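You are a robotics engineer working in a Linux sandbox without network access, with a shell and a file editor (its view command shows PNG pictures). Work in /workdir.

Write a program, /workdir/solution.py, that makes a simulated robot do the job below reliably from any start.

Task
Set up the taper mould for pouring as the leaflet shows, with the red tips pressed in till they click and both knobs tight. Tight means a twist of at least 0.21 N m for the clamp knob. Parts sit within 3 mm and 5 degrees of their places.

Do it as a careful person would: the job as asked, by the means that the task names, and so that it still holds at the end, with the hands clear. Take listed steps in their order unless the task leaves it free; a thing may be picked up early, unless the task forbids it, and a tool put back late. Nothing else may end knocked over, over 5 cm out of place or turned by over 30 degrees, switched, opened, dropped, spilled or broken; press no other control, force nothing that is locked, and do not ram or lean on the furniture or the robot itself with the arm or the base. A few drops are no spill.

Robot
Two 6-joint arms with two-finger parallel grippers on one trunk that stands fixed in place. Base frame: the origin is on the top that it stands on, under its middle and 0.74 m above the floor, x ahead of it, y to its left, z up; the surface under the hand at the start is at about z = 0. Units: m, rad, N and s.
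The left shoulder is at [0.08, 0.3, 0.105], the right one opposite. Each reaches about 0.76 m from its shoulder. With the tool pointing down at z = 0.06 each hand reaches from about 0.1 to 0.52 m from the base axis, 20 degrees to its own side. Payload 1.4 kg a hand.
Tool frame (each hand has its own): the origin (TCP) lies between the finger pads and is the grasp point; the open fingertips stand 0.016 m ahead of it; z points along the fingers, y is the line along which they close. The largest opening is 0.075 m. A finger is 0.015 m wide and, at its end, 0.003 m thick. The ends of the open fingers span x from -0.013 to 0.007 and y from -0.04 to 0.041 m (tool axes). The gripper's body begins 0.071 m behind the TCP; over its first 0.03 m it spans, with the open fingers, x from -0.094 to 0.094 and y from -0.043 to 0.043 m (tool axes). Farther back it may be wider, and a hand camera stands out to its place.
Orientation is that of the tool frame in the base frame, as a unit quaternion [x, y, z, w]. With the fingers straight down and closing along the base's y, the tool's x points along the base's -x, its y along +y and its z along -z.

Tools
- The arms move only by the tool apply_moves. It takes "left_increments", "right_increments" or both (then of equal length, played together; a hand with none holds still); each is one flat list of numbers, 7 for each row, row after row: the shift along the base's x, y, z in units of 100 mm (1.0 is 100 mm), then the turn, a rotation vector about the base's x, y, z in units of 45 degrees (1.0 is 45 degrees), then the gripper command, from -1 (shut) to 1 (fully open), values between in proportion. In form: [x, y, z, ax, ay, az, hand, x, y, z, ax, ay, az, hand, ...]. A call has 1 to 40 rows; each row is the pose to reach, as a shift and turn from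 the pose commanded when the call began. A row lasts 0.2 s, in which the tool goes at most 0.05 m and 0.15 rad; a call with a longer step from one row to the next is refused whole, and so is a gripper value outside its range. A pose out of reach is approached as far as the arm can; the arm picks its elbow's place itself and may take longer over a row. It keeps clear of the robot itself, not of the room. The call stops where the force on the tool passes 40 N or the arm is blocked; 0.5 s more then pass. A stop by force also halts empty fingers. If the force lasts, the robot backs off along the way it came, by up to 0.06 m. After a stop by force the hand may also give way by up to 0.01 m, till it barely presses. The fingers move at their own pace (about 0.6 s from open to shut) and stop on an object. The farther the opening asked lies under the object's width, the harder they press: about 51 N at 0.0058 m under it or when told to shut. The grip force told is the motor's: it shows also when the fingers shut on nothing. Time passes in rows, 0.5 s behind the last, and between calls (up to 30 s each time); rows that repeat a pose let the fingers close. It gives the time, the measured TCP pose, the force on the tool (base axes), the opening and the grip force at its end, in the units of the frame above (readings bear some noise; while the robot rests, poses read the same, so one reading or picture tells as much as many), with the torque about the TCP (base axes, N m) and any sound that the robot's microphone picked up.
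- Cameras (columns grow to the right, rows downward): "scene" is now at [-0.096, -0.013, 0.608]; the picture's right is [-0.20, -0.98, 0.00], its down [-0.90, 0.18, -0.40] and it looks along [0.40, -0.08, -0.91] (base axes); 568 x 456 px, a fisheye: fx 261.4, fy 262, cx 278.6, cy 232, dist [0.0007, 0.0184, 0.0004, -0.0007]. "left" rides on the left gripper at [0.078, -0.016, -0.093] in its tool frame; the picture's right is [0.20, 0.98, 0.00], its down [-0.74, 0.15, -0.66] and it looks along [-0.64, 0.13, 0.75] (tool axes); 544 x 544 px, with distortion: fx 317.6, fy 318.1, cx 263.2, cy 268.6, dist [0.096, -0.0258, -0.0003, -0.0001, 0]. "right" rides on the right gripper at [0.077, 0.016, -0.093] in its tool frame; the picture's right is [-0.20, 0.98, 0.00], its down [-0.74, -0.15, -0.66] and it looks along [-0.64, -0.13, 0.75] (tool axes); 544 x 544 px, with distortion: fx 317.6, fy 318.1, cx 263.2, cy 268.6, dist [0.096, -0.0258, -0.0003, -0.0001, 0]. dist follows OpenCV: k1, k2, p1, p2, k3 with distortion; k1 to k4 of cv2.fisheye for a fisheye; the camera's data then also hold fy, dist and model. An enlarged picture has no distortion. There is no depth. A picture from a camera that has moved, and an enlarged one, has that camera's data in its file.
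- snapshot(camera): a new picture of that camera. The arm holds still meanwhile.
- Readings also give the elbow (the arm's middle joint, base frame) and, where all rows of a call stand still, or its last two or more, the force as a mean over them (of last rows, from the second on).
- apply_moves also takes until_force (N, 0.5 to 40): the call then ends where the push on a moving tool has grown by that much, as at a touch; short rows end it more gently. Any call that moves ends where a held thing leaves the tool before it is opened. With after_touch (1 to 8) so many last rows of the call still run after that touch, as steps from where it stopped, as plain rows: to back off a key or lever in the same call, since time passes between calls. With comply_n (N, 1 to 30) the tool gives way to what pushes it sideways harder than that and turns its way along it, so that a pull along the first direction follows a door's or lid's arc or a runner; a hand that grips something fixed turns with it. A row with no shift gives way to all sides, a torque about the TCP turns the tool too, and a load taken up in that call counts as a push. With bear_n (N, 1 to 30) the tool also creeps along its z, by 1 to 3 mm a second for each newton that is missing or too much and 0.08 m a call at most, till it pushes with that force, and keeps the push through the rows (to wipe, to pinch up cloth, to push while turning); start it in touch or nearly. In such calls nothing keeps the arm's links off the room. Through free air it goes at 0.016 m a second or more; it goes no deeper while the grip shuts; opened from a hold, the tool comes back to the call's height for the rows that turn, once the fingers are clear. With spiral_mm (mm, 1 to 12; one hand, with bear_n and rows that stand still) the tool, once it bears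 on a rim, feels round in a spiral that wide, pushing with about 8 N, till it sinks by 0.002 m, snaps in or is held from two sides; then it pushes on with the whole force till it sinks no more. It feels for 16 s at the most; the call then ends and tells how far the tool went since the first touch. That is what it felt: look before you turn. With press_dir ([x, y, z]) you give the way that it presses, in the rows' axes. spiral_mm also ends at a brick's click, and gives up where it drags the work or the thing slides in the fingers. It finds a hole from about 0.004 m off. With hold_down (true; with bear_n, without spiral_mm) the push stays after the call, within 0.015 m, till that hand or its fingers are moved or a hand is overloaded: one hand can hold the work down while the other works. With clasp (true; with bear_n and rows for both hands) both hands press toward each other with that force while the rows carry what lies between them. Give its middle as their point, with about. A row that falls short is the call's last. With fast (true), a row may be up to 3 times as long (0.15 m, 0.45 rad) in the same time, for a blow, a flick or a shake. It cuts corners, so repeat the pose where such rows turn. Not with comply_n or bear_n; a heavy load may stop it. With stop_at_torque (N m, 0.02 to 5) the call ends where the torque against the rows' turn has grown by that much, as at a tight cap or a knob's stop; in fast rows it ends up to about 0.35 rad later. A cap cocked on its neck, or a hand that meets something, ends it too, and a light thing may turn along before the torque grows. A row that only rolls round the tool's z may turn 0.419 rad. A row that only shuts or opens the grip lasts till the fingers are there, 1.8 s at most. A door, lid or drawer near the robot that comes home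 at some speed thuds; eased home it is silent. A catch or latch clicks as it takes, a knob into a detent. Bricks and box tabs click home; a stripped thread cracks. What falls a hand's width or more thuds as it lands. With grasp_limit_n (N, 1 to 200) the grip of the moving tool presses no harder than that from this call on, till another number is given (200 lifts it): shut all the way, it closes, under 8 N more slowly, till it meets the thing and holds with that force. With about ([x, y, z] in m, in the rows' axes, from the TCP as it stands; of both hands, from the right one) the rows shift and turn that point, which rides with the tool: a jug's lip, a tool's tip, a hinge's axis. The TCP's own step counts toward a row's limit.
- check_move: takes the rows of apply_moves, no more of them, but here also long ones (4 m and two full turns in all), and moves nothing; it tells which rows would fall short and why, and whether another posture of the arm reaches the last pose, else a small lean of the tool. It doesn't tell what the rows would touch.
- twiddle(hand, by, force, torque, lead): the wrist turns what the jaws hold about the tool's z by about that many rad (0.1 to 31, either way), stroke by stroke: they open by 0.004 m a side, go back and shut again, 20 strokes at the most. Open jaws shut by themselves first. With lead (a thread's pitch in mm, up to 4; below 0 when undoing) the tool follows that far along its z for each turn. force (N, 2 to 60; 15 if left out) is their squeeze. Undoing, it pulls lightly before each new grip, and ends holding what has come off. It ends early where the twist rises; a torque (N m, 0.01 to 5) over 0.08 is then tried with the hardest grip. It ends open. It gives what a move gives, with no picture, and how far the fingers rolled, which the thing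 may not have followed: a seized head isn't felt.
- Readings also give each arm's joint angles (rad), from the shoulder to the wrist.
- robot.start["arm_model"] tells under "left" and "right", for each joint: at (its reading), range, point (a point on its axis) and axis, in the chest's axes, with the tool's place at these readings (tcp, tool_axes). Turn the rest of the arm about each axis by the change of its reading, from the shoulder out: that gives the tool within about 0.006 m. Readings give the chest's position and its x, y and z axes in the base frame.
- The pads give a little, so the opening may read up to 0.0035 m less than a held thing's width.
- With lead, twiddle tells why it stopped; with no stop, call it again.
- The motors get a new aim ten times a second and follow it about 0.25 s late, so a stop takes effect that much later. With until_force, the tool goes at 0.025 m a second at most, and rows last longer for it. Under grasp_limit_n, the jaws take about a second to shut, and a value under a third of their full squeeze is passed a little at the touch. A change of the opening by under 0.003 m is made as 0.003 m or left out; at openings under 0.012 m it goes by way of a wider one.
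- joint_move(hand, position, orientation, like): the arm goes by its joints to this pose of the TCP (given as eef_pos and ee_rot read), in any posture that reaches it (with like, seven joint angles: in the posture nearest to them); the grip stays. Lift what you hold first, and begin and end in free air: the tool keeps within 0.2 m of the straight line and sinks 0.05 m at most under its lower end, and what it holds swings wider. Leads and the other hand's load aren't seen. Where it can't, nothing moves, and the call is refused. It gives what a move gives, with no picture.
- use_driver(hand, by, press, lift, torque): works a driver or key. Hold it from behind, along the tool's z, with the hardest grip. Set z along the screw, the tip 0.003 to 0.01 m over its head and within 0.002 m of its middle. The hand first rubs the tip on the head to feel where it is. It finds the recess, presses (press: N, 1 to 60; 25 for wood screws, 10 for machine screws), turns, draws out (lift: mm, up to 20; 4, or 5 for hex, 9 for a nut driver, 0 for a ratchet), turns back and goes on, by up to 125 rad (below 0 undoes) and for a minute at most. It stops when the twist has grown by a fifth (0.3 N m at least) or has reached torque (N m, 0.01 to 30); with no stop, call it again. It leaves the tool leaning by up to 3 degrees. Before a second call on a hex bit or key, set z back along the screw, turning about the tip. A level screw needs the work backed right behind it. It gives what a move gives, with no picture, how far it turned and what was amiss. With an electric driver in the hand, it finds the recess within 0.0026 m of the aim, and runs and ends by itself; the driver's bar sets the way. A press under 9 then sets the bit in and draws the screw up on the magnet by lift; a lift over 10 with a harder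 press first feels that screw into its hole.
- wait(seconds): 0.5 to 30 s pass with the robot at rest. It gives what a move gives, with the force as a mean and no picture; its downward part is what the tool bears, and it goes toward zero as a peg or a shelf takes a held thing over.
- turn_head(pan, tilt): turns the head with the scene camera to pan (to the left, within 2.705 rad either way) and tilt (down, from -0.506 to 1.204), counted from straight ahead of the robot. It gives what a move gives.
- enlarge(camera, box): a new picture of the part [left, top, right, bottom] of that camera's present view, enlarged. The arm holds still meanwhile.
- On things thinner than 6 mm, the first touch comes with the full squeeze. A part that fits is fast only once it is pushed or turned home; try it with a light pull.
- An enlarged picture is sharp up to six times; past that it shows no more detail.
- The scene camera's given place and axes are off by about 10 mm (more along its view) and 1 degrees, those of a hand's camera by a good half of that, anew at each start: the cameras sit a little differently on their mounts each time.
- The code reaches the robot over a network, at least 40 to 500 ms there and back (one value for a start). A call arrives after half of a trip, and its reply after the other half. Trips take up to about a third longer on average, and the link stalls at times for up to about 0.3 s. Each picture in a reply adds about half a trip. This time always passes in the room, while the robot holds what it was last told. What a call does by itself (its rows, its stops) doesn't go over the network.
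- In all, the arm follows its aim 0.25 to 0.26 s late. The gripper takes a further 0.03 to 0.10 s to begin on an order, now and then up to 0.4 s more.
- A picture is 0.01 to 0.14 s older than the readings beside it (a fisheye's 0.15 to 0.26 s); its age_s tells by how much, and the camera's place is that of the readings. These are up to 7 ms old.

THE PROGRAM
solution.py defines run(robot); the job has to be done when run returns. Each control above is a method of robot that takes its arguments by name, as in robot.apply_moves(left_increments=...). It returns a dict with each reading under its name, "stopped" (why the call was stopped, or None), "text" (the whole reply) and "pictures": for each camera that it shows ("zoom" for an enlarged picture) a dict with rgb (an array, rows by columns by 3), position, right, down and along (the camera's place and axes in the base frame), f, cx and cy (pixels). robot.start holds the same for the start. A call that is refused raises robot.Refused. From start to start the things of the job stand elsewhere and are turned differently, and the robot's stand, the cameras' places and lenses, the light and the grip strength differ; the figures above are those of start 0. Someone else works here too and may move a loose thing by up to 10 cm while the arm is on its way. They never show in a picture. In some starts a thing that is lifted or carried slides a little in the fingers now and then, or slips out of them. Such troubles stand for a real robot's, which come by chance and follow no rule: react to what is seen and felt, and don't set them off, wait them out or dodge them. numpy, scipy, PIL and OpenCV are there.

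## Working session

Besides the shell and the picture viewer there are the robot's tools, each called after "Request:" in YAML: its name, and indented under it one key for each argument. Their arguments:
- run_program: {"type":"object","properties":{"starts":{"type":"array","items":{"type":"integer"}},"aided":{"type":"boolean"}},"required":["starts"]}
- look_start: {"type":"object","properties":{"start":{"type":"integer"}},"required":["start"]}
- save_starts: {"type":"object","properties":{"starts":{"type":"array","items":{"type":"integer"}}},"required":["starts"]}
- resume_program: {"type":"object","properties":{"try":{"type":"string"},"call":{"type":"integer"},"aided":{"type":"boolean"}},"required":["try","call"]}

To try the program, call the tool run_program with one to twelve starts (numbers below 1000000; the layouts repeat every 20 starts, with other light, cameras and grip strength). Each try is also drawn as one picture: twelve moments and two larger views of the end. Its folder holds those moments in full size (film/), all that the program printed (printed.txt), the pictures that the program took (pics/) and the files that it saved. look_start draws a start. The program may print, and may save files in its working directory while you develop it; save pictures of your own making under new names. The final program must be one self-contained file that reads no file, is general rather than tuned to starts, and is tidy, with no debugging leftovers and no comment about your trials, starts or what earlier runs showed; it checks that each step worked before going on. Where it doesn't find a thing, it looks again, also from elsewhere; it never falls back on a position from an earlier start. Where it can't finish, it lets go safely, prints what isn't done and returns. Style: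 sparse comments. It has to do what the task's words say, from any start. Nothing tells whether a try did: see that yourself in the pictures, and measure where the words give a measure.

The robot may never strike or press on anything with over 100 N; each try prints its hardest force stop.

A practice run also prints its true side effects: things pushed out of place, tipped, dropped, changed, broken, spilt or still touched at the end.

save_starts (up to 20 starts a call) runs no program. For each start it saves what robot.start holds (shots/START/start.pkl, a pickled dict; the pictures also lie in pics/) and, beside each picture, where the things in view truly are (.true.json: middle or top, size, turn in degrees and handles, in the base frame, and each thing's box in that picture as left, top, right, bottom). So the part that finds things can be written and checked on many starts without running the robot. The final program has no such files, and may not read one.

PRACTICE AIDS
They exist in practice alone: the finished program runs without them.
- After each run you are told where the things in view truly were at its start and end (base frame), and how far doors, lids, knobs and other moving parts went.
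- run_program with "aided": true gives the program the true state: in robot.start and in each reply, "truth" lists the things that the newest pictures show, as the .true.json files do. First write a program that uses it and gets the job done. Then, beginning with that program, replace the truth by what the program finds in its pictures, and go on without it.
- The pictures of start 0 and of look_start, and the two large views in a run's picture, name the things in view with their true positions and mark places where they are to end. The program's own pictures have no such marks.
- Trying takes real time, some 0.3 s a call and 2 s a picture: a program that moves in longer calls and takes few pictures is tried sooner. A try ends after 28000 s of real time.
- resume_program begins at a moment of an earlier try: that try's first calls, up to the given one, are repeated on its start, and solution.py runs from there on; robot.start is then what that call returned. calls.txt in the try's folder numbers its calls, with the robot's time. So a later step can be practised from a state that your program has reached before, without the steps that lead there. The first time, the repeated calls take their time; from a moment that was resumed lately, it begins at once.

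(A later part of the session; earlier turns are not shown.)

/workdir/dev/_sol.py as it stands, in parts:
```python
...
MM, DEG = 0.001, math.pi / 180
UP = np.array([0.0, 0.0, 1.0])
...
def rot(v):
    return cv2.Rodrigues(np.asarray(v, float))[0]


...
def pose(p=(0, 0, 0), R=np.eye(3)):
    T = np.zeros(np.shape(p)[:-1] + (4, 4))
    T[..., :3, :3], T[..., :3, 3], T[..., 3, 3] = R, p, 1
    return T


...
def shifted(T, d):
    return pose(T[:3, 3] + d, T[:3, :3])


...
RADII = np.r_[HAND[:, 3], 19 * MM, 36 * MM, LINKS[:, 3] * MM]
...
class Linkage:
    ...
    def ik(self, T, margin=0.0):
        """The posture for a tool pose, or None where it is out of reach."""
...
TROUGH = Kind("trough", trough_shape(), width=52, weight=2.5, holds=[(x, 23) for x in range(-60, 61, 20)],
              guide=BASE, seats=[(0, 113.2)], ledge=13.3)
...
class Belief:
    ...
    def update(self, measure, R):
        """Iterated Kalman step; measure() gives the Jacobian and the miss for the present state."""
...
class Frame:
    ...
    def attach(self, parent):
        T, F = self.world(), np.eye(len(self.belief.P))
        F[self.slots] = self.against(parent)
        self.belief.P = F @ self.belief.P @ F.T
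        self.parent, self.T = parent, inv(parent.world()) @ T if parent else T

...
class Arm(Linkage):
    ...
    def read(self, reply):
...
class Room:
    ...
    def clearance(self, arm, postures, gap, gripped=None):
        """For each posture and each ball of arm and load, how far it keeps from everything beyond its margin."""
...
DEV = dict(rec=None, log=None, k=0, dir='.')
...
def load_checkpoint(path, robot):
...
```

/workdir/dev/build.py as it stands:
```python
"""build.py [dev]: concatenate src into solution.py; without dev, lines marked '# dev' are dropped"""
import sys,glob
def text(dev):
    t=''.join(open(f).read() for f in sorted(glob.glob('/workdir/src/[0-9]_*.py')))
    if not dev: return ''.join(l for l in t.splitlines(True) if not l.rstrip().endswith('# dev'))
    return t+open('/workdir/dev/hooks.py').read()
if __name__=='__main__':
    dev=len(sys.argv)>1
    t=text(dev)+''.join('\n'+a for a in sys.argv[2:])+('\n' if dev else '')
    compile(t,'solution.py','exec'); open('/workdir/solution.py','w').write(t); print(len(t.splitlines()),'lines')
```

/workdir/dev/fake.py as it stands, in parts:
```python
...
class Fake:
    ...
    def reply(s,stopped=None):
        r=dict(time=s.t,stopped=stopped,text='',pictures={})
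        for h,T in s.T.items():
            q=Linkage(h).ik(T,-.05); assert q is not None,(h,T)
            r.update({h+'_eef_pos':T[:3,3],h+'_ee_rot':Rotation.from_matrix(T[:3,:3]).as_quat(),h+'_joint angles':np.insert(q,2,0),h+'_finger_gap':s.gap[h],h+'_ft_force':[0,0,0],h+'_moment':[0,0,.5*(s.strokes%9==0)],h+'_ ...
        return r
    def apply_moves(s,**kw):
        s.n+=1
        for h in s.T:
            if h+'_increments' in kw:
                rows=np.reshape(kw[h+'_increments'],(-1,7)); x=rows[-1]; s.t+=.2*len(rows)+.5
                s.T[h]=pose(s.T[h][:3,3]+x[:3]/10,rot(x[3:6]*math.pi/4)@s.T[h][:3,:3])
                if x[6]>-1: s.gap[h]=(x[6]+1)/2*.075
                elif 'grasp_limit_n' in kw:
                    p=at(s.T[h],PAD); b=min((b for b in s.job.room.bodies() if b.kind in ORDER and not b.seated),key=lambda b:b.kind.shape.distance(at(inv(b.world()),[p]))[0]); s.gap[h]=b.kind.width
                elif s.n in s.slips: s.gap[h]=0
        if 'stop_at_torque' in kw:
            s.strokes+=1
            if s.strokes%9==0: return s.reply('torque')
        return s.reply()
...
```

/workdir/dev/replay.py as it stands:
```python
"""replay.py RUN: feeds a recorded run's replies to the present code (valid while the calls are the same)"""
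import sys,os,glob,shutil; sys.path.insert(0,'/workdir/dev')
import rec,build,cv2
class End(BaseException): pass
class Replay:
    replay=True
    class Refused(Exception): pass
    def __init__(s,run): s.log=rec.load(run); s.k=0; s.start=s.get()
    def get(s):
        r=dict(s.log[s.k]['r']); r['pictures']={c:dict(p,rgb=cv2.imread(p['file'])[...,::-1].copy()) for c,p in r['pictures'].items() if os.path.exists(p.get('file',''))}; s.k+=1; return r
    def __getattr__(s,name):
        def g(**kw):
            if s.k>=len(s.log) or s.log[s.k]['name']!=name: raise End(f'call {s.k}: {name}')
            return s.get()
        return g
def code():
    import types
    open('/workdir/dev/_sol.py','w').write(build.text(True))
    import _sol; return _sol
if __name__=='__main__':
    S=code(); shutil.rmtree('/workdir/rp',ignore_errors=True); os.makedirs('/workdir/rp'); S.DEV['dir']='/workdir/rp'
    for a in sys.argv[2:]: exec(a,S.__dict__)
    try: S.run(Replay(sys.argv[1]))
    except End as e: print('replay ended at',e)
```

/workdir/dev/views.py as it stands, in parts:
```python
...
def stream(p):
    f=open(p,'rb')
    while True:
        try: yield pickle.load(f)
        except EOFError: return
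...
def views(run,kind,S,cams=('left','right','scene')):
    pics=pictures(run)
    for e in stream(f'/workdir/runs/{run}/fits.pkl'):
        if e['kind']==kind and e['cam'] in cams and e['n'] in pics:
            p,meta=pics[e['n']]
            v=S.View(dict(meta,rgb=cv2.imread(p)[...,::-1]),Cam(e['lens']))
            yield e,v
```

```bash
cd /workdir/dev && cat > t_30.py <<'EOF'
from replay import *
S=code(); globals().update({k:v for k,v in S.__dict__.items() if not k.startswith('__')}); DEV['dir']='/workdir/rp'
import types,views
robot=types.SimpleNamespace(Refused=KeyError,check_move=lambda **k:dict(text=""))
cp=sorted(glob.glob('/workdir/runs/032_start30/cp*.pkl'))[-1]; print(cp)
job=load_checkpoint(cp,robot); room=job.room; room.park=lambda *a:0
L={e['n']:e for e in views.stream('/workdir/runs/032_start30/log.pkl')}
arm=room.arms[0]; arm.read(L[513]['r']); b=room.parts[TROUGH][0]; b.T=shifted(b.T,.007*UP); b.attach(arm); arm.held=b
T0=arm.tcp
for row in np.reshape(L[514]['kw']['left_increments'],(-1,7)):
    T=pose(T0[:3,3]+row[:3]/10,rot(row[3:6]*math.pi/4)@T0[:3,:3]); q=arm.ideal.ik(T,-.1)
    d=room.clearance(arm,q[None]+arm.errors[0],.052)[0]; print(q,'%.0f'%(d.min()/MM),d.argmin(),len(RADII))
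EOF
python3 t_30.py; python3 t_p.py 0 10 12 2>&1 | tail
```

```text
/workdir/runs/032_start30/cp0506.pkl
0 TIP l20 <9> RELAY[tip r [ 0.16 -0.04]] r20 r10 r10 r10 BRA r10@-90 TUB l30 r30 r30 r30 r20(6) TRO l38@40 KNO r30 r30 BRI l38@90(8) PIN r46(10) r63(11) r63(12) r46(13) r46(13) 18s
10 TIP l10 l20 l10 l10 l10 BRA l30@-90 TUB l30 l20 l20 l20 l20 TRO l10@60 KNO l10(8) r30 BRI RELAY[bridge l [0.12 0.04]] r46@-60(10) PIN l63(12) l63(13) l63(11) r63(10) r63(8) 21s
12 TIP l0 l10 l10 l10 r10 BRA r20@-60 TUB l20 l20 l20 l30 l30 TRO l38@60 KNO l30 l38 BRI r30@0(8) PIN l63(7) r54(7) r46(8) r46(8) r46(8) 10sTraceback (most recent call last):
  File "/workdir/dev/t_30.py", line 8, in <module>
    arm=room.arms[0]; arm.read(L[513]['r']); b=room.parts[TROUGH][0]; b.T=shifted(b.T,.007*UP); b.attach(arm); arm.held=b
                      ~~~~~~~~^^^^^^^^^^^^^
  File "/workdir/dev/_sol.py", line 745, in read
    self.reply, self.gap = reply, reply[self.hand + "_finger_gap"]
                                  ~~~~~^^^^^^^^^^^^^^^^^^^^^^^^^^^
KeyError: 'left_finger_gap'
```

```bash
cd /workdir/dev && sed -i 's/if b.kind in ORDER and not b.seated)/if b.kind in ORDER and (not b.seated or b.kind is KNOB))/; s/if s.strokes%9==0: return/if s.strokes>31: return/; s/.5\*(s.strokes%9==0)/.5*(s.strokes>31)/' fake.py && python3 fake.py 14 2>&1 | tail -5; grep -v "travel\|see#\|lower\|land\|hover" ../rp/notes.txt | grep -A200 "PLAN knob" | cut -c1-110 | grep -v "pull\|engage\|down" | head -100; sed -i 's/L\[513\]/L[512]/' t_30.py; python3 t_30.py
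```

```text
Not done: 1 x knob still to be fitted.
812 calls 1203.000000000004 s cpu 31.27134394645691
[326 338s] ==== PLAN knob left cost 1.7 lean 30 0.148
[328 342s]     knob [131.   45.8  12.2] yaw 15.2 tilt 0.0 sd [1. 1. 1.]
[330 344s] at grip [ 0.02  0.01 -0.  ]
[331 345s] shut 31.0 0
[333 346s] in hand [ 0.02  0.   -0.  ] [0. 0. 0.] gap 31.0
[334 349s] strokes -83.07888029396938 80.21409131831525 135.0
[378 406s] stroke 0 z 130.13 yaw -67 [0, 0, 0] 0.0 31.0 
[381 410s]   knob at [148.     0.   129.66] reckoned 129.66250024793692
[382 414s] stroke 1 z 129.66 yaw -67 [0, 0, 0] 0.0 31.0 
[384 422s] stroke 2 z 129.19 yaw -67 [0, 0, 0] 0.0 31.0 
[386 430s] stroke 3 z 128.73 yaw -67 [0, 0, 0] 0.0 31.0 
[388 438s] stroke 4 z 128.26 yaw -67 [0, 0, 0] 0.0 31.0 
[390 447s] stroke 5 z 127.79 yaw -67 [0, 0, 0] 0.0 31.0 
[393 451s]   knob at [148.     0.   127.32] reckoned 127.31875088479366
[394 455s] stroke 6 z 127.32 yaw -67 [0, 0, 0] 0.0 31.0 
[396 463s] stroke 7 z 126.85 yaw -67 [0, 0, 0] 0.0 31.0 
[398 471s] stroke 8 z 126.38 yaw -67 [0, 0, 0] 0.0 31.0 
[400 479s] stroke 9 z 125.91 yaw -67 [0, 0, 0] 0.0 31.0 
[402 488s] stroke 10 z 125.44 yaw -67 [0, 0, 0] 0.0 31.0 
[405 492s]   knob at [148.     0.   124.98] reckoned 124.97500152175108
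[406 496s] stroke 11 z 124.98 yaw -67 [0, 0, 0] 0.0 31.0 
[408 504s] stroke 12 z 124.51 yaw -67 [0, 0, 0] 0.0 31.0 
[410 511s] stroke 13 z 124.04 yaw 28 [0, 0, 0] 0.0 31.0 
[410 511s] SCREWED False 123.9000002764509 turned 1794.5999551085076
[412 515s] ==== PLAN knob right cost 1.8 lean 30 -0.148
[415 522s]     knob [ 222.8 -165.9   12.2] yaw 15.4 tilt 0.0 sd [1. 1. 1.]
[417 524s] at grip [ 0.01 -0.01 -0.  ]
[418 525s] shut 31.0 0
[420 526s] in hand [ 0.  0. -0.] [0. 0. 0.] gap 31.0
[421 528s] strokes -85.94366926962348 71.6197243913529 135.0
[465 585s] stroke 0 z 130.13 yaw -67 [0, 0, 0] 0.0 31.0 
[468 589s]   knob at [-148.      0.    129.66] reckoned 129.66250015247047
[469 593s] stroke 1 z 129.66 yaw -67 [0, 0, 0] 0.0 31.0 
[471 601s] stroke 2 z 129.19 yaw -67 [0, 0, 0] 0.0 31.0 
[473 609s] stroke 3 z 128.73 yaw -67 [0, 0, 0] 0.0 31.0 
[475 618s] stroke 4 z 128.26 yaw -67 [0, 0, 0] 0.0 31.0 
[477 626s] stroke 5 z 127.79 yaw -67 [0, 0, 0] 0.0 31.0 
[480 630s]   knob at [-148.      0.    127.32] reckoned 127.31875067493462
[481 634s] stroke 6 z 127.32 yaw -67 [0, 0, 0] 0.0 31.0 
[483 642s] stroke 7 z 126.85 yaw -67 [0, 0, 0] 0.0 31.0 
[485 650s] stroke 8 z 126.38 yaw -67 [0, 0, 0] 0.0 31.0 
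[487 659s] stroke 9 z 125.91 yaw -67 [0, 0, 0] 0.0 31.0 
[489 667s] stroke 10 z 125.44 yaw -67 [0, 0, 0] 0.0 31.0 
[492 671s]   knob at [-148.      0.    124.98] reckoned 124.97500119724883
[493 675s] stroke 11 z 124.98 yaw -67 [0, 0, 0] 0.0 31.0 
[495 683s] stroke 12 z 124.51 yaw -67 [0, 0, 0] 0.0 31.0 
[498 697s] stroke 13 z 124.04 yaw -67 [0, 0, 0] 0.0 31.0 
[501 711s] stroke 14 z 123.57 yaw -67 [0, 0, 0] 0.0 31.0 
[503 723s] STOPPED right 
[503 723s] stroke 15 z 123.10 yaw -48 [0, 0, 0] 0.5 31.0 
[505 725s] SCREWED True 122.70023443706965 turned 2140.1324959366207
[507 729s] ==== CLAMP left cost 3.3 lean 30 [148.    0.  123.9]
[510 735s]     knob [307.  196.8 139. ] yaw -16.4 tilt 0.0 sd [3.4 2.6 2.8]
[512 737s] at grip [ 0.02 -0.01 -0.  ]
[512 737s] strokes -68.7549354156988 88.8084582452776 135.0
[514 748s] STOPPED left 
[514 748s] stroke 0 z 123.90 yaw -55 [0, 0, 0] 0.5 31.0 
[516 750s] SCREWED True 123.47514526692432 turned 122.3582427436538
[518 754s] ==== CLAMP right cost 4.2 lean 30 [-148.     0.   122.7]
[521 761s]     knob [336.5 -97.7 137.8] yaw 18.1 tilt 0.0 sd [3.5 2.4 2.8]
[523 763s] at grip [ 0.02  0.   -0.  ]
[523 763s] strokes -85.94366926962348 77.34930234266113 135.0
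[525 774s] STOPPED right 
[525 774s] stroke 0 z 122.70 yaw -55 [0, 0, 0] 0.5 31.0 
[527 775s] SCREWED True 122.27533705181685 turned 122.37044695280505
[529 779s] ==== CLAMP left cost 3.7 lean 30 [148.     0.   123.48]
[532 786s]     knob [307.  196.8 138.5] yaw -138.7 tilt 0.0 sd [3.2 2.8 2.8]
[534 788s] at grip [ 0.02 -0.   -0.  ]
[534 788s] strokes -80.21409131831525 88.8084582452776 135.0
[536 799s] STOPPED left 
[536 799s] stroke 0 z 123.48 yaw -55 [0, 0, 0] 0.5 31.0 
[538 800s] SCREWED True 123.05026653835102 turned 122.3650738291111
[540 804s] ==== CLAMP right cost 4.5 lean 30 [-148.      0.    122.28]
[543 811s]     knob [336.5 -97.7 137.3] yaw -104.3 tilt 0.0 sd [2.5 3.4 2.8]
[545 813s] at grip [ 0.02  0.01 -0.  ]
[545 813s] strokes -88.8084582452776 65.89014644004467 135.0
[547 824s] STOPPED right 
[547 824s] stroke 0 z 122.28 yaw -56 [0, 0, 0] 0.5 31.0 
[549 826s] SCREWED True 121.85042446941243 turned 122.37482373247175
[551 830s] ==== CLAMP left cost 4.1 lean 30 [148.     0.   123.05]
[554 837s]     knob [307.  196.8 138.1] yaw 98.9 tilt 0.0 sd [2.4 3.5 2.8]
[556 839s] at grip [ 0.02  0.   -0.  ]
[556 839s] strokes -88.8084582452776 74.48451336700703 135.0
[558 850s] STOPPED left 
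[558 850s] stroke 0 z 123.05 yaw -55 [0, 0, 0] 0.5 31.0 
[560 851s] SCREWED True 122.62536688121426 turned 122.37110125538518
[562 855s] ==== CLAMP right cost 5.0 lean 38 [-148.      0.    121.85]
[565 862s]     knob [336.5 -97.7 136.9] yaw 133.3 tilt 0.0 sd [2.8 3.1 2.8]
[567 864s] at grip [ 0.02  0.01 -0.  ]
[567 864s] strokes -88.8084582452776 31.51267873219528 90.0
[569 872s] STOPPED right 
[569 872s] stroke 0 z 121.85 yaw -58 [0, 0, 0] 0.5 31.0 
[571 873s] SCREWED True 121.53814280995663 turned 89.93711792327241
[573 878s] ==== CLAMP left cost 4.3 lean 30 [148.     0.   122.63]
[576 885s]     knob [307.  196.8 137.7] yaw -23.5 tilt 0.0 sd [3.3 2.7 2.8]
[578 887s] at grip [ 0.02 -0.01 -0.  ]
[578 887s] strokes -60.16056848873644 88.8084582452776 135.0
[580 898s] STOPPED left 
[580 898s] stroke 0 z 122.63 yaw -48 [0, 0, 0] 0.5 31.0 
[582 899s] SCREWED True 122.20051140389083 turned 122.35837746914855
/workdir/runs/032_start30/cp0506.pkl
[-0.59  0.45  1.55  1.02  1.71  0.94] 13 60 87
[-0.59  0.44  1.46  1.12  1.71  0.96] 14 73 87
[-0.58  0.42  1.35  1.23  1.72  0.97] 18 62 87
[-0.57  0.4   1.23  1.35  1.73  0.99] 26 73 87
[-0.55  0.35  1.18  1.44  1.69  0.94] 39 48 87
[-0.5   0.29  1.24  1.44  1.65  0.86] 38 56 87
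[-0.46  0.23  1.29  1.44  1.61  0.79] 38 199 87
[-0.42  0.17  1.34  1.44  1.56  0.71] 32 199 87
[-0.38  0.11  1.38  1.44  1.52  0.63] 30 199 87
[-0.34  0.05  1.42  1.44  1.48  0.56] 31 199 87
[-0.3  -0.01  1.47  1.43  1.43  0.49] 34 199 87
[-0.26 -0.07  1.51  1.43  1.39  0.41] 40 199 87
[-0.21 -0.13  1.55  1.43  1.35  0.34] 50 199 87
[-0.17 -0.18  1.59  1.43  1.31  0.27] 39 94 87
[-0.12 -0.21  1.62  1.43  1.3   0.19] 21 94 87
[-0.07 -0.23  1.63  1.42  1.33  0.11] 0 94 87
[-0.02 -0.24  1.65  1.42  1.34  0.03] -15 93 87
[ 0.03 -0.26  1.66  1.42  1.35 -0.04] -18 93 87
[ 0.08 -0.27  1.67  1.41  1.36 -0.12] -18 97 87
[ 0.14 -0.29  1.69  1.41  1.37 -0.2 ] -21 95 87
[ 0.19 -0.3   1.7   1.41  1.38 -0.28] -17 95 87
[ 0.24 -0.32  1.72  1.4   1.38 -0.36] -1 95 87
[ 0.29 -0.33  1.73  1.4   1.39 -0.44] 17 103 87
[ 0.34 -0.35  1.74  1.4   1.4  -0.52] 34 103 87
[ 0.39 -0.36  1.76  1.39  1.41 -0.6 ] 51 103 87
[ 0.44 -0.38  1.77  1.39  1.41 -0.68] 45 101 87
[ 0.49 -0.39  1.78  1.39  1.42 -0.76] 33 101 87
```

```bash
cd /workdir && python3 dev/build.py dev 'OPT=dict(cap=1700,troubles=6)'
```

```text
2128 lines
```

Request:
run_program:
  starts: [40,50,52,51,58,41,42,43,45,46,47,49]
  aided: true

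```text
start 40: the program ran to its end; ended at 1785 s after 892 calls; force stops 0; side effects: none; picture: runs/033_start40/film.png
truly, at the start (base frame, m): mould base middle [0.249, -0.202, 0.068], turned -90.0 degrees; mould tube middle [0.33, 0.218, 0.06], turned -93.0 degrees; mould tube middle [0.327, 0.17, 0.06], turned -93.0 degrees; mould tube middle [0.325, 0.123, 0.06], turned -93.0 degrees; wick pin middle [0.261, -0.5, 0.085], turned -87.0 degrees; mould tube middle [0.323, 0.075, 0.06], turned -93.0 degrees; wick pin middle [0.263, -0.545, 0.085], turned -87.0 degrees; mould tube middle [0.32, 0.027, 0.06], turned -93.0 degrees; wick pin middle [0.265, -0.589, 0.085], turned -87.0 degrees; tube brace middle [0.441, -0.369, 0.017], turned -86.0 degrees; pouring trough middle [0.432, 0.024, 0.014], turned -96.0 degrees; wick bridge middle [0.357, -0.219, 0.006], turned -91.0 degrees; mould tip middle [0.309, 0.338, 0.012], turned 142.0 degrees; mould tip middle [0.219, 0.109, 0.012], turned -159.0 degrees; mould tip middle [0.081, 0.119, 0.012], turned -46.0 degrees; mould tip middle [0.141, -0.113, 0.012], turned 107.0 degrees
truly, at the end (base frame, m): mould base middle [0.248, -0.201, 0.068], turned -91.0 degrees; mould tube middle [0.25, -0.121, 0.072], turned -93.0 degrees; wick pin middle [0.256, -0.41, 0.085], turned -87.0 degrees; mould tube middle [0.249, -0.161, 0.071], turned -83.0 degrees; wick pin middle [0.259, -0.455, 0.085], turned -87.0 degrees; mould tube middle [0.249, -0.201, 0.071], turned -83.0 degrees; wick pin middle [0.261, -0.5, 0.085], turned -87.0 degrees; mould tube middle [0.248, -0.241, 0.071], turned -104.0 degrees; wick pin middle [0.263, -0.545, 0.085], turned -87.0 degrees; mould tube middle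 [0.247, -0.281, 0.071], turned -63.0 degrees; wick pin middle [0.265, -0.589, 0.085], turned -87.0 degrees; tube brace middle [0.249, -0.201, 0.075], turned 89.0 degrees; pouring trough middle [0.249, -0.201, 0.129], turned -91.0 degrees; mould tip middle [0.25, -0.121, 0.02], turned 115.0 degrees; mould tip middle [0.248, -0.201, 0.019], turned -149.0 degrees; mould tip middle [0.249, -0.161, 0.019], turned -77.0 degrees
Looking again: the bridge or its place is not seen
Looking again: the arm was held up
Looking again: the bridge or its place is not seen
Looking again: the bridge or its place is not seen
Looking again: the bridge or its place is not seen
Looking again: the bridge or its place is not seen
Stopped: too many troubles
Not done: 1 x bridge, 5 x pin still to be fitted.

start 50: the program ran to its end; ended at 1143 s after 931 calls; force stops 0; side effects: none; picture: runs/033_start50/film.png
truly, at the start (base frame, m): mould base middle [0.256, 0.258, 0.068], turned -84.0 degrees; mould tube middle [0.278, 0.673, 0.06], turned -90.0 degrees; wick pin middle [0.192, 0.02, 0.085], turned -86.0 degrees; mould tube middle [0.278, 0.625, 0.06], turned -90.0 degrees; wick pin middle [0.195, -0.025, 0.085], turned -86.0 degrees; mould tube middle [0.278, 0.577, 0.06], turned -90.0 degrees; wick pin middle [0.198, -0.07, 0.085], turned -86.0 degrees; mould tube middle [0.278, 0.529, 0.06], turned -90.0 degrees; wick pin middle [0.201, -0.114, 0.085], turned -86.0 degrees; wick pin middle [0.204, -0.159, 0.085], turned -86.0 degrees; tube brace middle [0.375, 0.071, 0.017], turned -91.0 degrees; pouring trough middle [0.381, 0.444, 0.014], turned -93.0 degrees; wick bridge middle [-0.026, 0.352, 0.006], turned 94.0 degrees; mould tip middle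 [0.178, 0.544, 0.012], turned 121.0 degrees; mould tip middle [0.113, 0.722, 0.012], turned -77.0 degrees; mould tip middle [0.396, 0.695, 0.012], turned 13.0 degrees
truly, at the end (base frame, m): mould base middle [0.256, 0.258, 0.068], turned -84.0 degrees; mould tube middle [0.247, 0.337, 0.073], turned -110.0 degrees; wick pin middle [0.192, 0.02, 0.085], turned -86.0 degrees; mould tube middle [0.251, 0.298, 0.072], turned 140.0 degrees; wick pin middle [0.195, -0.025, 0.085], turned -86.0 degrees; mould tube middle [0.256, 0.258, 0.072], turned 120.0 degrees; wick pin middle [0.198, -0.07, 0.085], turned -86.0 degrees; mould tube middle [0.26, 0.218, 0.072], turned 120.0 degrees; wick pin middle [0.201, -0.114, 0.085], turned -86.0 degrees; mould tube middle [0.264, 0.178, 0.072], turned 150.0 degrees; wick pin middle [0.204, -0.159, 0.085], turned -86.0 degrees; tube brace middle [0.256, 0.258, 0.075], turned -84.0 degrees; pouring trough middle [0.255, 0.258, 0.131], turned 96.0 degrees; wick bridge middle [-0.026, 0.352, 0.006], turned 94.0 degrees; mould tip middle [0.26, 0.218, 0.02], turned -30.0 degrees; mould tip middle [0.247, 0.337, 0.021], turned 144.0 degrees
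Looking again: the knob is not gripped
Looking again: no knob is found
Looking again: no knob is found
Looking again: the knob is not where it was
Looking again: the knob is not where it was
Looking again: the knob is not where it was
Stopped: too many troubles
Not done: 2 x knob, 1 x bridge, 5 x pin still to be fitted.

start 52: the program ran to its end; ended at 1581 s after 980 calls; force stops 1, the hardest at 40 N; side effects: none; picture: runs/033_start52/film.png
truly, at the start (base frame, m): mould base middle [0.285, 0.007, 0.068], turned -93.0 degrees; mould tube middle [0.391, 0.344, 0.06], turned -79.0 degrees; wick pin middle [0.303, -0.255, 0.085], turned -99.0 degrees; mould tube middle [0.4, 0.297, 0.06], turned -79.0 degrees; wick pin middle [0.282, -0.295, 0.085], turned -114.0 degrees; mould tube middle [0.409, 0.25, 0.06], turned -79.0 degrees; wick pin middle [0.261, -0.335, 0.085], turned -133.0 degrees; mould tube middle [0.418, 0.202, 0.06], turned -79.0 degrees; mould tube middle [0.427, 0.155, 0.06], turned -79.0 degrees; tube brace middle [0.489, -0.276, 0.017], turned -96.0 degrees; pouring trough middle [0.499, 0.154, 0.014], turned -92.0 degrees; wick bridge middle [0.414, -0.046, 0.006], turned -87.0 degrees; mould tip middle [0.119, 0.115, 0.012], turned -27.0 degrees; mould tip middle [0.243, 0.305, 0.012], turned 72.0 degrees; mould tip middle [0.232, 0.233, 0.012], turned 144.0 degrees; mould tip middle [0.102, 0.421, 0.012], turned -90.0 degrees
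truly, at the end (base frame, m): mould base middle [0.284, 0.007, 0.068], turned -93.0 degrees; mould tube middle [0.289, 0.087, 0.072], turned -79.0 degrees; wick pin middle [0.303, -0.255, 0.085], turned -99.0 degrees; mould tube middle [0.287, 0.048, 0.071], turned -120.0 degrees; wick pin middle [0.282, -0.295, 0.085], turned -114.0 degrees; mould tube middle [0.285, 0.008, 0.071], turned -97.0 degrees; wick pin middle [0.289, 0.088, 0.09], turned -23.0 degrees; mould tube middle [0.282, -0.033, 0.071], turned -119.0 degrees; wick pin middle [0.287, 0.048, 0.089], turned 16.0 degrees; mould tube middle [0.28, -0.073, 0.071], turned -139.0 degrees; wick pin middle [0.285, 0.008, 0.089], turned 21.0 degrees; tube brace middle [0.284, 0.008, 0.075], turned -93.0 degrees; pouring trough middle [0.285, 0.007, 0.129], turned -93.0 degrees; wick bridge middle [0.285, 0.008, 0.14], turned -93.0 degrees; mould tip middle [0.282, -0.033, 0.019], turned -68.0 degrees; mould tip middle [0.289, 0.087, 0.02], turned -38.0 degrees
Looking again: the pin is not where it was
Looking again: the pin is not where it was
Looking again: the pin is not where it was
Looking again: the pin is not where it was
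Looking again: the pin block is not where it was
Looking again: the pin is not where it was
Stopped: too many troubles
Not done: 5 x pin still to be fitted.

start 51: the program ran to its end; ended at 1827 s after 1117 calls; force stops 0; side effects: none; picture: runs/033_start51/film.png
truly, at the start (base frame, m): mould base middle [0.288, -0.03, 0.068], turned -90.0 degrees; mould tube middle [0.337, 0.373, 0.06], turned -88.0 degrees; wick pin middle [0.189, -0.315, 0.085], turned -58.0 degrees; mould tube middle [0.338, 0.325, 0.06], turned -88.0 degrees; wick pin middle [0.213, -0.353, 0.085], turned -58.0 degrees; mould tube middle [0.34, 0.277, 0.06], turned -88.0 degrees; wick pin middle [0.237, -0.391, 0.085], turned -58.0 degrees; mould tube middle [0.341, 0.229, 0.06], turned -88.0 degrees; wick pin middle [0.26, -0.429, 0.085], turned -58.0 degrees; mould tube middle [0.342, 0.181, 0.06], turned -88.0 degrees; wick pin middle [0.284, -0.468, 0.085], turned -58.0 degrees; tube brace middle [0.437, -0.194, 0.017], turned -97.0 degrees; pouring trough middle [0.435, 0.192, 0.014], turned -88.0 degrees; wick bridge middle [0.358, -0.067, 0.006], turned -89.0 degrees; mould tip middle [0.207, 0.193, 0.012], turned 152.0 degrees; mould tip middle [0.261, 0.293, 0.012], turned 169.0 degrees
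truly, at the end (base frame, m): mould base middle [0.288, -0.03, 0.068], turned -90.0 degrees; mould tube middle [0.288, 0.05, 0.072], turned 162.0 degrees; wick pin middle [0.289, 0.049, 0.09], turned -49.0 degrees; mould tube middle [0.288, 0.01, 0.071], turned 131.0 degrees; wick pin middle [0.289, 0.009, 0.089], turned 21.0 degrees; mould tube middle [0.288, -0.03, 0.071], turned -118.0 degrees; wick pin middle [0.289, -0.03, 0.089], turned 72.0 degrees; mould tube middle [0.288, -0.07, 0.071], turned -118.0 degrees; wick pin middle [0.288, -0.07, 0.089], turned 57.0 degrees; mould tube middle [0.287, -0.11, 0.071], turned -49.0 degrees; wick pin middle [0.228, -0.5, 0.005], turned -103.0 degrees; tube brace middle [0.288, -0.03, 0.075], turned -90.0 degrees; pouring trough middle [0.289, -0.03, 0.129], turned -90.0 degrees; wick bridge middle [0.289, -0.03, 0.14], turned -90.0 degrees; mould tip middle [0.288, 0.01, 0.02], turned 61.0 degrees; mould tip middle [0.288, 0.05, 0.02], turned -151.0 degrees
Looking again: the tip is not where it was
Looking again: the arm was stopped
Looking again: the pin is not where it was
Looking again: the pin can't be put in as it is held
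Looking again: the pin block is not where it was
Looking again: the pin block is not where it was
Stopped: too many troubles
Not done: 5 x pin still to be fitted.

start 58: the program ran to its end; ended at 955 s after 725 calls; force stops 0; side effects: none; picture: runs/033_start58/film.png
truly, at the start (base frame, m): mould base middle [0.197, 0.136, 0.068], turned 90.0 degrees; mould tube middle [0.288, 0.537, 0.06], turned -93.0 degrees; wick pin middle [0.29, -0.059, 0.085], turned -83.0 degrees; wick pin middle [0.294, -0.103, 0.085], turned -81.0 degrees; wick pin middle [0.295, -0.151, 0.085], turned -73.0 degrees; mould tube middle [0.281, 0.394, 0.06], turned -93.0 degrees; wick pin middle [0.301, -0.193, 0.085], turned -63.0 degrees; mould tube middle [0.278, 0.346, 0.06], turned -93.0 degrees; wick pin middle [0.305, -0.241, 0.085], turned -76.0 degrees; tube brace middle [0.395, -0.032, 0.017], turned -90.0 degrees; pouring trough middle [0.396, 0.374, 0.014], turned -92.0 degrees; wick bridge middle [0.278, 0.129, 0.006], turned -87.0 degrees; mould tip middle [0.0, 0.198, 0.012], turned 78.0 degrees; mould tip middle [0.203, 0.611, 0.012], turned 90.0 degrees; mould tip middle [-0.009, 0.49, 0.012], turned 126.0 degrees; mould tip middle [0.191, 0.518, 0.012], turned -153.0 degrees
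truly, at the end (base frame, m): mould base middle [0.197, 0.136, 0.068], turned 90.0 degrees; mould tube middle [0.288, 0.537, 0.06], turned -93.0 degrees; wick pin middle [0.29, -0.059, 0.085], turned -83.0 degrees; mould tube middle [0.286, 0.489, 0.06], turned -93.0 degrees; wick pin middle [0.294, -0.103, 0.085], turned -81.0 degrees; mould tube middle [0.283, 0.441, 0.06], turned -93.0 degrees; wick pin middle [0.295, -0.151, 0.085], turned -73.0 degrees; mould tube middle [0.281, 0.394, 0.06], turned -93.0 degrees; wick pin middle [0.301, -0.193, 0.085], turned -63.0 degrees; mould tube middle [0.278, 0.346, 0.06], turned -93.0 degrees; wick pin middle [0.305, -0.241, 0.085], turned -76.0 degrees; tube brace middle [0.395, -0.032, 0.017], turned -90.0 degrees; pouring trough middle [0.396, 0.374, 0.014], turned -92.0 degrees; wick bridge middle [0.278, 0.129, 0.006], turned -87.0 degrees; mould tip middle [0.326, 0.035, 0.016], turned 112.0 degrees; mould tip middle [0.197, 0.216, 0.021], turned 59.0 degrees
Looking again: the arm was stopped
Looking again: no tip is found
Looking again: no tip is found
Looking again: no tip is found
Looking again: no tip is found
Looking again: no tip is found
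Stopped: too many troubles
Not done: 5 x tip, 1 x brace, 5 x tube, 1 x trough, 2 x knob, 1 x bridge, 5 x pin still to be fitted.

start 41: the program ran to its end; ended at 1738 s after 993 calls; force stops 0; side effects: none; picture: runs/033_start41/film.png
truly, at the start (base frame, m): mould base middle [0.336, -0.047, 0.068], turned -88.0 degrees; mould tube middle [0.327, 0.418, 0.06], turned -87.0 degrees; wick pin middle [0.381, -0.27, 0.085], turned -94.0 degrees; mould tube middle [0.33, 0.37, 0.06], turned -87.0 degrees; wick pin middle [0.379, -0.311, 0.085], turned -96.0 degrees; mould tube middle [0.332, 0.322, 0.06], turned -87.0 degrees; wick pin middle [0.381, -0.358, 0.085], turned -91.0 degrees; mould tube middle [0.335, 0.274, 0.06], turned -87.0 degrees; wick pin middle [0.38, -0.403, 0.085], turned -91.0 degrees; mould tube middle [0.338, 0.226, 0.06], turned -87.0 degrees; tube brace middle [0.463, -0.304, 0.017], turned -93.0 degrees; pouring trough middle [0.468, 0.168, 0.014], turned 87.0 degrees; wick bridge middle [0.408, -0.048, 0.006], turned -90.0 degrees; mould tip middle [0.208, 0.342, 0.012], turned 87.0 degrees; mould tip middle [0.118, 0.183, 0.012], turned 125.0 degrees; mould tip middle [0.222, -0.012, 0.012], turned 106.0 degrees
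truly, at the end (base frame, m): mould base middle [0.336, -0.047, 0.068], turned -88.0 degrees; mould tube middle [0.333, 0.033, 0.072], turned 153.0 degrees; wick pin middle [0.34, -0.127, 0.089], turned -23.0 degrees; mould tube middle [0.334, -0.007, 0.072], turned 143.0 degrees; wick pin middle [0.336, -0.047, 0.089], turned -36.0 degrees; mould tube middle [0.336, -0.047, 0.071], turned -117.0 degrees; wick pin middle [0.338, -0.087, 0.089], turned 0.0 degrees; mould tube middle [0.337, -0.087, 0.071], turned -117.0 degrees; wick pin middle [0.333, 0.033, 0.09], turned -11.0 degrees; mould tube middle [0.339, -0.127, 0.071], turned -66.0 degrees; wick pin middle [0.334, -0.007, 0.089], turned 9.0 degrees; tube brace middle [0.336, -0.047, 0.075], turned -88.0 degrees; pouring trough middle [0.336, -0.047, 0.129], turned 92.0 degrees; wick bridge middle [0.336, -0.047, 0.14], turned -88.0 degrees; mould tip middle [0.332, 0.033, 0.02], turned -31.0 degrees; mould tip middle [0.334, -0.007, 0.02], turned 72.0 degrees
Looking again: the pin is not where it was
Looking again: the pin is not where it was
Looking again: the pin is not where it was
Looking again: the pin is not where it was
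The mould is set up.

start 42: the program ran to its end; ended at 1865 s after 986 calls; force stops 0; side effects: none; picture: runs/033_start42/film.png
truly, at the start (base frame, m): mould base middle [0.346, 0.062, 0.068], turned -92.0 degrees; mould tube middle [0.286, 0.485, 0.06], turned -67.0 degrees; wick pin middle [0.388, -0.159, 0.085], turned -86.0 degrees; mould tube middle [0.304, 0.441, 0.06], turned -67.0 degrees; wick pin middle [0.39, -0.204, 0.085], turned -86.0 degrees; mould tube middle [0.323, 0.396, 0.06], turned -67.0 degrees; wick pin middle [0.393, -0.249, 0.085], turned -86.0 degrees; mould tube middle [0.342, 0.352, 0.06], turned -67.0 degrees; wick pin middle [0.396, -0.294, 0.085], turned -86.0 degrees; mould tube middle [0.36, 0.308, 0.06], turned -67.0 degrees; wick pin middle [0.399, -0.339, 0.085], turned -86.0 degrees; tube brace middle [0.49, -0.14, 0.017], turned -89.0 degrees; pouring trough middle [0.484, 0.262, 0.014], turned -97.0 degrees; wick bridge middle [0.142, 0.125, 0.006], turned -22.0 degrees; mould tip middle [0.107, 0.476, 0.012], turned -177.0 degrees; mould tip middle [0.161, 0.35, 0.012], turned 57.0 degrees
truly, at the end (base frame, m): mould base middle [0.346, 0.063, 0.068], turned -91.0 degrees; mould tube middle [0.348, 0.142, 0.072], turned -177.0 degrees; wick pin middle [0.388, -0.159, 0.085], turned -86.0 degrees; mould tube middle [0.347, 0.102, 0.071], turned 133.0 degrees; wick pin middle [0.347, 0.142, 0.09], turned -29.0 degrees; mould tube middle [0.346, 0.062, 0.071], turned -107.0 degrees; wick pin middle [0.393, -0.249, 0.085], turned -86.0 degrees; mould tube middle [0.345, 0.022, 0.071], turned -117.0 degrees; wick pin middle [0.346, 0.102, 0.089], turned -30.0 degrees; mould tube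 middle [0.344, -0.017, 0.071], turned -167.0 degrees; wick pin middle [0.399, -0.339, 0.085], turned -86.0 degrees; tube brace middle [0.346, 0.063, 0.075], turned -91.0 degrees; pouring trough middle [0.346, 0.063, 0.129], turned 89.0 degrees; wick bridge middle [0.346, 0.062, 0.14], turned -91.0 degrees; mould tip middle [0.346, 0.062, 0.019], turned -7.0 degrees; mould tip middle [0.344, -0.017, 0.019], turned -12.0 degrees
Looking again: the knob is not where it was
Looking again: the knob can't be put in as it is held
Looking again: the pin is not where it was
Looking again: the pin is not where it was
Looking again: the pin is not where it was
Looking again: the pin is not where it was
Stopped: too many troubles
Not done: 5 x pin still to be fitted.

start 43: the program ran to its end; ended at 1538 s after 960 calls; force stops 0; side effects: none; picture: runs/033_start43/film.png
truly, at the start (base frame, m): mould base middle [0.349, 0.146, 0.068], turned -90.0 degrees; mould tube middle [0.332, 0.552, 0.06], turned -100.0 degrees; wick pin middle [0.401, -0.078, 0.085], turned -92.0 degrees; wick pin middle [0.399, -0.123, 0.085], turned -92.0 degrees; wick pin middle [0.397, -0.168, 0.085], turned -92.0 degrees; mould tube middle [0.308, 0.41, 0.06], turned -100.0 degrees; wick pin middle [0.395, -0.213, 0.085], turned -92.0 degrees; mould tube middle [0.3, 0.363, 0.06], turned -100.0 degrees; wick pin middle [0.394, -0.258, 0.085], turned -92.0 degrees; tube brace middle [0.478, -0.033, 0.017], turned -90.0 degrees; pouring trough middle [0.464, 0.33, 0.014], turned -85.0 degrees; wick bridge middle [0.244, 0.14, 0.006], turned -96.0 degrees; mould tip middle [0.102, 0.519, 0.012], turned -139.0 degrees; mould tip middle [0.19, 0.566, 0.012], turned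 -77.0 degrees; mould tip middle [0.234, 0.335, 0.012], turned -24.0 degrees; mould tip middle [0.156, 0.113, 0.012], turned -23.0 degrees
truly, at the end (base frame, m): mould base middle [0.348, 0.146, 0.068], turned -90.0 degrees; mould tube middle [0.348, 0.226, 0.072], turned -179.0 degrees; wick pin middle [0.347, 0.226, 0.09], turned -92.0 degrees; mould tube middle [0.348, 0.186, 0.071], turned 120.0 degrees; wick pin middle [0.348, 0.106, 0.089], turned -52.0 degrees; mould tube middle [0.348, 0.146, 0.071], turned 110.0 degrees; wick pin middle [0.348, 0.187, 0.089], turned -24.0 degrees; mould tube middle [0.349, 0.106, 0.071], turned 111.0 degrees; wick pin middle [0.348, 0.066, 0.089], turned -22.0 degrees; mould tube middle [0.349, 0.066, 0.071], turned 161.0 degrees; wick pin middle [0.348, 0.146, 0.089], turned -33.0 degrees; tube brace middle [0.348, 0.146, 0.075], turned -90.0 degrees; pouring trough middle [0.349, 0.146, 0.129], turned -90.0 degrees; wick bridge middle [0.348, 0.146, 0.14], turned -90.0 degrees; mould tip middle [0.348, 0.146, 0.019], turned 40.0 degrees; mould tip middle [0.348, 0.226, 0.02], turned -45.0 degrees
Looking again: the pin is not where it was
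Looking again: the pin is not where it was
The mould is set up.

start 45: the program ran to its end; ended at 1668 s after 1037 calls; force stops 0; side effects: none; picture: runs/033_start45/film.png
truly, at the start (base frame, m): mould base middle [0.267, -0.19, 0.068], turned -88.0 degrees; mould tube middle [0.345, 0.236, 0.06], turned -103.0 degrees; mould tube middle [0.334, 0.189, 0.06], turned -103.0 degrees; mould tube middle [0.323, 0.142, 0.06], turned -103.0 degrees; mould tube middle [0.312, 0.095, 0.06], turned -103.0 degrees; wick pin middle [0.282, -0.551, 0.085], turned -120.0 degrees; mould tube middle [0.302, 0.049, 0.06], turned -103.0 degrees; wick pin middle [0.259, -0.59, 0.085], turned -120.0 degrees; tube brace middle [0.439, -0.377, 0.017], turned -90.0 degrees; pouring trough middle [0.445, -0.022, 0.014], turned -92.0 degrees; wick bridge middle [0.348, -0.261, 0.006], turned -94.0 degrees; mould tip middle [0.531, 0.063, 0.012], turned -54.0 degrees; mould tip middle [0.081, -0.12, 0.012], turned -179.0 degrees; mould tip middle [0.172, 0.13, 0.012], turned -75.0 degrees; mould tip middle [0.183, -0.185, 0.012], turned 108.0 degrees; mould tip middle [0.169, -0.275, 0.012], turned 167.0 degrees
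truly, at the end (base frame, m): mould base middle [0.266, -0.191, 0.068], turned -88.0 degrees; mould tube middle [0.264, -0.111, 0.072], turned -113.0 degrees; wick pin middle [0.264, -0.11, 0.09], turned 10.0 degrees; mould tube middle [0.265, -0.151, 0.072], turned -113.0 degrees; wick pin middle [0.326, -0.473, 0.085], turned -120.0 degrees; mould tube middle [0.266, -0.19, 0.071], turned -103.0 degrees; wick pin middle [0.304, -0.512, 0.085], turned -120.0 degrees; mould tube middle [0.267, -0.231, 0.071], turned -93.0 degrees; wick pin middle [0.282, -0.551, 0.085], turned -120.0 degrees; mould tube middle [0.269, -0.271, 0.071], turned -83.0 degrees; wick pin middle [0.259, -0.59, 0.085], turned -120.0 degrees; tube brace middle [0.266, -0.191, 0.075], turned 92.0 degrees; pouring trough middle [0.267, -0.191, 0.129], turned -88.0 degrees; wick bridge middle [0.267, -0.19, 0.14], turned -88.0 degrees; mould tip middle [0.266, -0.191, 0.02], turned -13.0 degrees; mould tip middle [0.265, -0.151, 0.02], turned -118.0 degrees
Looking again: the pin is not where it was
Looking again: the pin is not where it was
Looking again: the pin is not where it was
Looking again: the pin is not where it was
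Looking again: the pin is not where it was
Looking again: the pin is not where it was
Stopped: too many troubles
Not done: 5 x pin still to be fitted.

start 46: the program ran to its end; ended at 1479 s after 1165 calls; force stops 0; side effects: none; picture: runs/033_start46/film.png
truly, at the start (base frame, m): mould base middle [0.303, -0.053, 0.068], turned -93.0 degrees; mould tube middle [0.394, 0.386, 0.06], turned -90.0 degrees; wick pin middle [0.33, -0.275, 0.085], turned -79.0 degrees; mould tube middle [0.394, 0.338, 0.06], turned -90.0 degrees; wick pin middle [0.339, -0.319, 0.085], turned -79.0 degrees; mould tube middle [0.394, 0.29, 0.06], turned -90.0 degrees; wick pin middle [0.347, -0.363, 0.085], turned -79.0 degrees; mould tube middle [0.394, 0.242, 0.06], turned -90.0 degrees; wick pin middle [0.355, -0.408, 0.085], turned -79.0 degrees; mould tube middle [0.394, 0.194, 0.06], turned -90.0 degrees; tube brace middle [0.501, -0.26, 0.017], turned -89.0 degrees; pouring trough middle [0.476, 0.134, 0.014], turned -95.0 degrees; wick bridge middle [0.408, -0.083, 0.006], turned -91.0 degrees; mould tip middle [0.084, 0.166, 0.012], turned -43.0 degrees; mould tip middle [0.387, 0.123, 0.012], turned -173.0 degrees; mould tip middle [0.363, 0.456, 0.012], turned -163.0 degrees
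truly, at the end (base frame, m): mould base middle [0.302, -0.053, 0.068], turned -94.0 degrees; mould tube middle [0.307, 0.027, 0.072], turned 160.0 degrees; wick pin middle [0.33, -0.275, 0.085], turned -79.0 degrees; mould tube middle [0.305, -0.013, 0.072], turned -120.0 degrees; wick pin middle [0.339, -0.319, 0.085], turned -79.0 degrees; mould tube middle [0.302, -0.053, 0.071], turned -119.0 degrees; wick pin middle [0.347, -0.363, 0.085], turned -79.0 degrees; mould tube middle [0.3, -0.093, 0.071], turned -119.0 degrees; wick pin middle [0.355, -0.408, 0.085], turned -79.0 degrees; mould tube middle [0.298, -0.133, 0.071], turned -30.0 degrees; wick pin middle [0.364, -0.452, 0.085], turned -79.0 degrees; tube brace middle [0.302, -0.053, 0.075], turned -93.0 degrees; pouring trough middle [0.303, -0.053, 0.129], turned -94.0 degrees; wick bridge middle [0.304, -0.052, 0.14], turned -94.0 degrees; mould tip middle [0.297, -0.133, 0.019], turned 48.0 degrees; mould tip middle [0.302, -0.053, 0.019], turned 156.0 degrees
Looking again: the hand is stopped short of the tip
Looking again: the hand is stopped short of the tip
Looking again: the hand is stopped short of the tip
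Looking again: the hand is stopped short of the tip
Looking again: the tube is not right down
Looking again: the pin block is not where it was
Stopped: too many troubles
Not done: 5 x pin still to be fitted.

start 47: the program ran to its end; ended at 1506 s after 907 calls; force stops 0; side effects: none; picture: runs/033_start47/film.png
truly, at the start (base frame, m): mould base middle [0.263, 0.041, 0.068], turned -93.0 degrees; mould tube middle [0.377, 0.32, 0.06], turned -93.0 degrees; wick pin middle [0.399, -0.257, 0.085], turned -104.0 degrees; mould tube middle [0.375, 0.272, 0.06], turned -93.0 degrees; wick pin middle [0.388, -0.3, 0.085], turned -104.0 degrees; mould tube middle [0.373, 0.224, 0.06], turned -93.0 degrees; wick pin middle [0.377, -0.344, 0.085], turned -104.0 degrees; mould tube middle [0.371, 0.177, 0.06], turned -93.0 degrees; mould tube middle [0.368, 0.129, 0.06], turned -93.0 degrees; wick pin middle [0.355, -0.431, 0.085], turned -104.0 degrees; tube brace middle [0.479, -0.196, 0.017], turned -91.0 degrees; pouring trough middle [0.47, 0.158, 0.014], turned -90.0 degrees; wick bridge middle [0.387, -0.045, 0.006], turned -84.0 degrees; mould tip middle [0.266, 0.329, 0.012], turned -59.0 degrees; mould tip middle [0.117, 0.122, 0.012], turned -25.0 degrees; mould tip middle [0.521, 0.368, 0.012], turned 7.0 degrees
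truly, at the end (base frame, m): mould base middle [0.262, 0.041, 0.068], turned -93.0 degrees; mould tube middle [0.266, 0.121, 0.072], turned 168.0 degrees; wick pin middle [0.266, 0.122, 0.09], turned -5.0 degrees; mould tube middle [0.265, 0.081, 0.072], turned -123.0 degrees; wick pin middle [0.259, -0.038, 0.089], turned -23.0 degrees; mould tube middle [0.262, 0.041, 0.072], turned -103.0 degrees; wick pin middle [0.264, 0.082, 0.09], turned -26.0 degrees; mould tube middle [0.26, 0.001, 0.071], turned -103.0 degrees; wick pin middle [0.262, 0.042, 0.09], turned -5.0 degrees; mould tube middle [0.258, -0.039, 0.071], turned -163.0 degrees; wick pin middle [0.261, 0.002, 0.089], turned 4.0 degrees; tube brace middle [0.262, 0.041, 0.075], turned -93.0 degrees; pouring trough middle [0.263, 0.04, 0.13], turned -93.0 degrees; wick bridge middle [0.263, 0.041, 0.141], turned -93.0 degrees; mould tip middle [0.264, 0.081, 0.02], turned 179.0 degrees; mould tip middle [0.26, 0.001, 0.019], turned -80.0 degrees
Looking again: the tip is not where it was
Looking again: the pin is not where it was
The mould is set up.

start 49: the program ran to its end; ended at 1703 s after 978 calls; force stops 0; side effects: none; picture: runs/033_start49/film.png
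truly, at the start (base frame, m): mould base middle [0.301, -0.042, 0.068], turned 91.0 degrees; mould tube middle [0.401, 0.395, 0.06], turned -91.0 degrees; wick pin middle [0.318, -0.338, 0.085], turned -68.0 degrees; mould tube middle [0.4, 0.347, 0.06], turned -91.0 degrees; wick pin middle [0.335, -0.379, 0.085], turned -68.0 degrees; mould tube middle [0.399, 0.299, 0.06], turned -91.0 degrees; wick pin middle [0.352, -0.421, 0.085], turned -68.0 degrees; mould tube middle [0.398, 0.251, 0.06], turned -91.0 degrees; wick pin middle [0.368, -0.463, 0.085], turned -68.0 degrees; mould tube middle [0.396, 0.203, 0.06], turned -91.0 degrees; tube brace middle [0.482, -0.239, 0.017], turned -89.0 degrees; pouring trough middle [0.473, 0.153, 0.014], turned -91.0 degrees; wick bridge middle [0.404, 0.046, 0.006], turned -92.0 degrees; mould tip middle [0.168, 0.23, 0.012], turned 93.0 degrees; mould tip middle [0.316, 0.353, 0.012], turned 118.0 degrees; mould tip middle [0.234, 0.303, 0.012], turned 87.0 degrees
truly, at the end (base frame, m): mould base middle [0.301, -0.042, 0.068], turned 91.0 degrees; mould tube middle [0.3, 0.038, 0.072], turned 158.0 degrees; wick pin middle [0.299, 0.032, 0.087], turned 42.0 degrees; mould tube middle [0.3, -0.002, 0.071], turned 129.0 degrees; wick pin middle [0.296, -0.005, 0.087], turned 36.0 degrees; mould tube middle [0.301, -0.042, 0.071], turned -111.0 degrees; wick pin middle [0.351, -0.421, 0.085], turned -68.0 degrees; mould tube middle [0.302, -0.082, 0.071], turned -121.0 degrees; wick pin middle [0.368, -0.463, 0.085], turned -68.0 degrees; mould tube middle [0.303, -0.122, 0.071], turned -160.0 degrees; wick pin middle [0.385, -0.505, 0.085], turned -68.0 degrees; tube brace middle [0.301, -0.042, 0.075], turned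 -89.0 degrees; pouring trough middle [0.301, -0.042, 0.129], turned -89.0 degrees; wick bridge middle [0.303, -0.122, 0.148], turned -89.0 degrees; mould tip middle [0.302, -0.082, 0.019], turned 155.0 degrees; mould tip middle [0.3, -0.002, 0.02], turned -42.0 degrees
Looking again: the bridge is not where it was
Looking again: the arm was held up
Looking again: the pin is not right down
Looking again: the bridge is not where it was
Looking again: the bridge is not where it was
Looking again: the bridge is not where it was
Stopped: too many troubles
Not done: 5 x pin still to be fitted.
```

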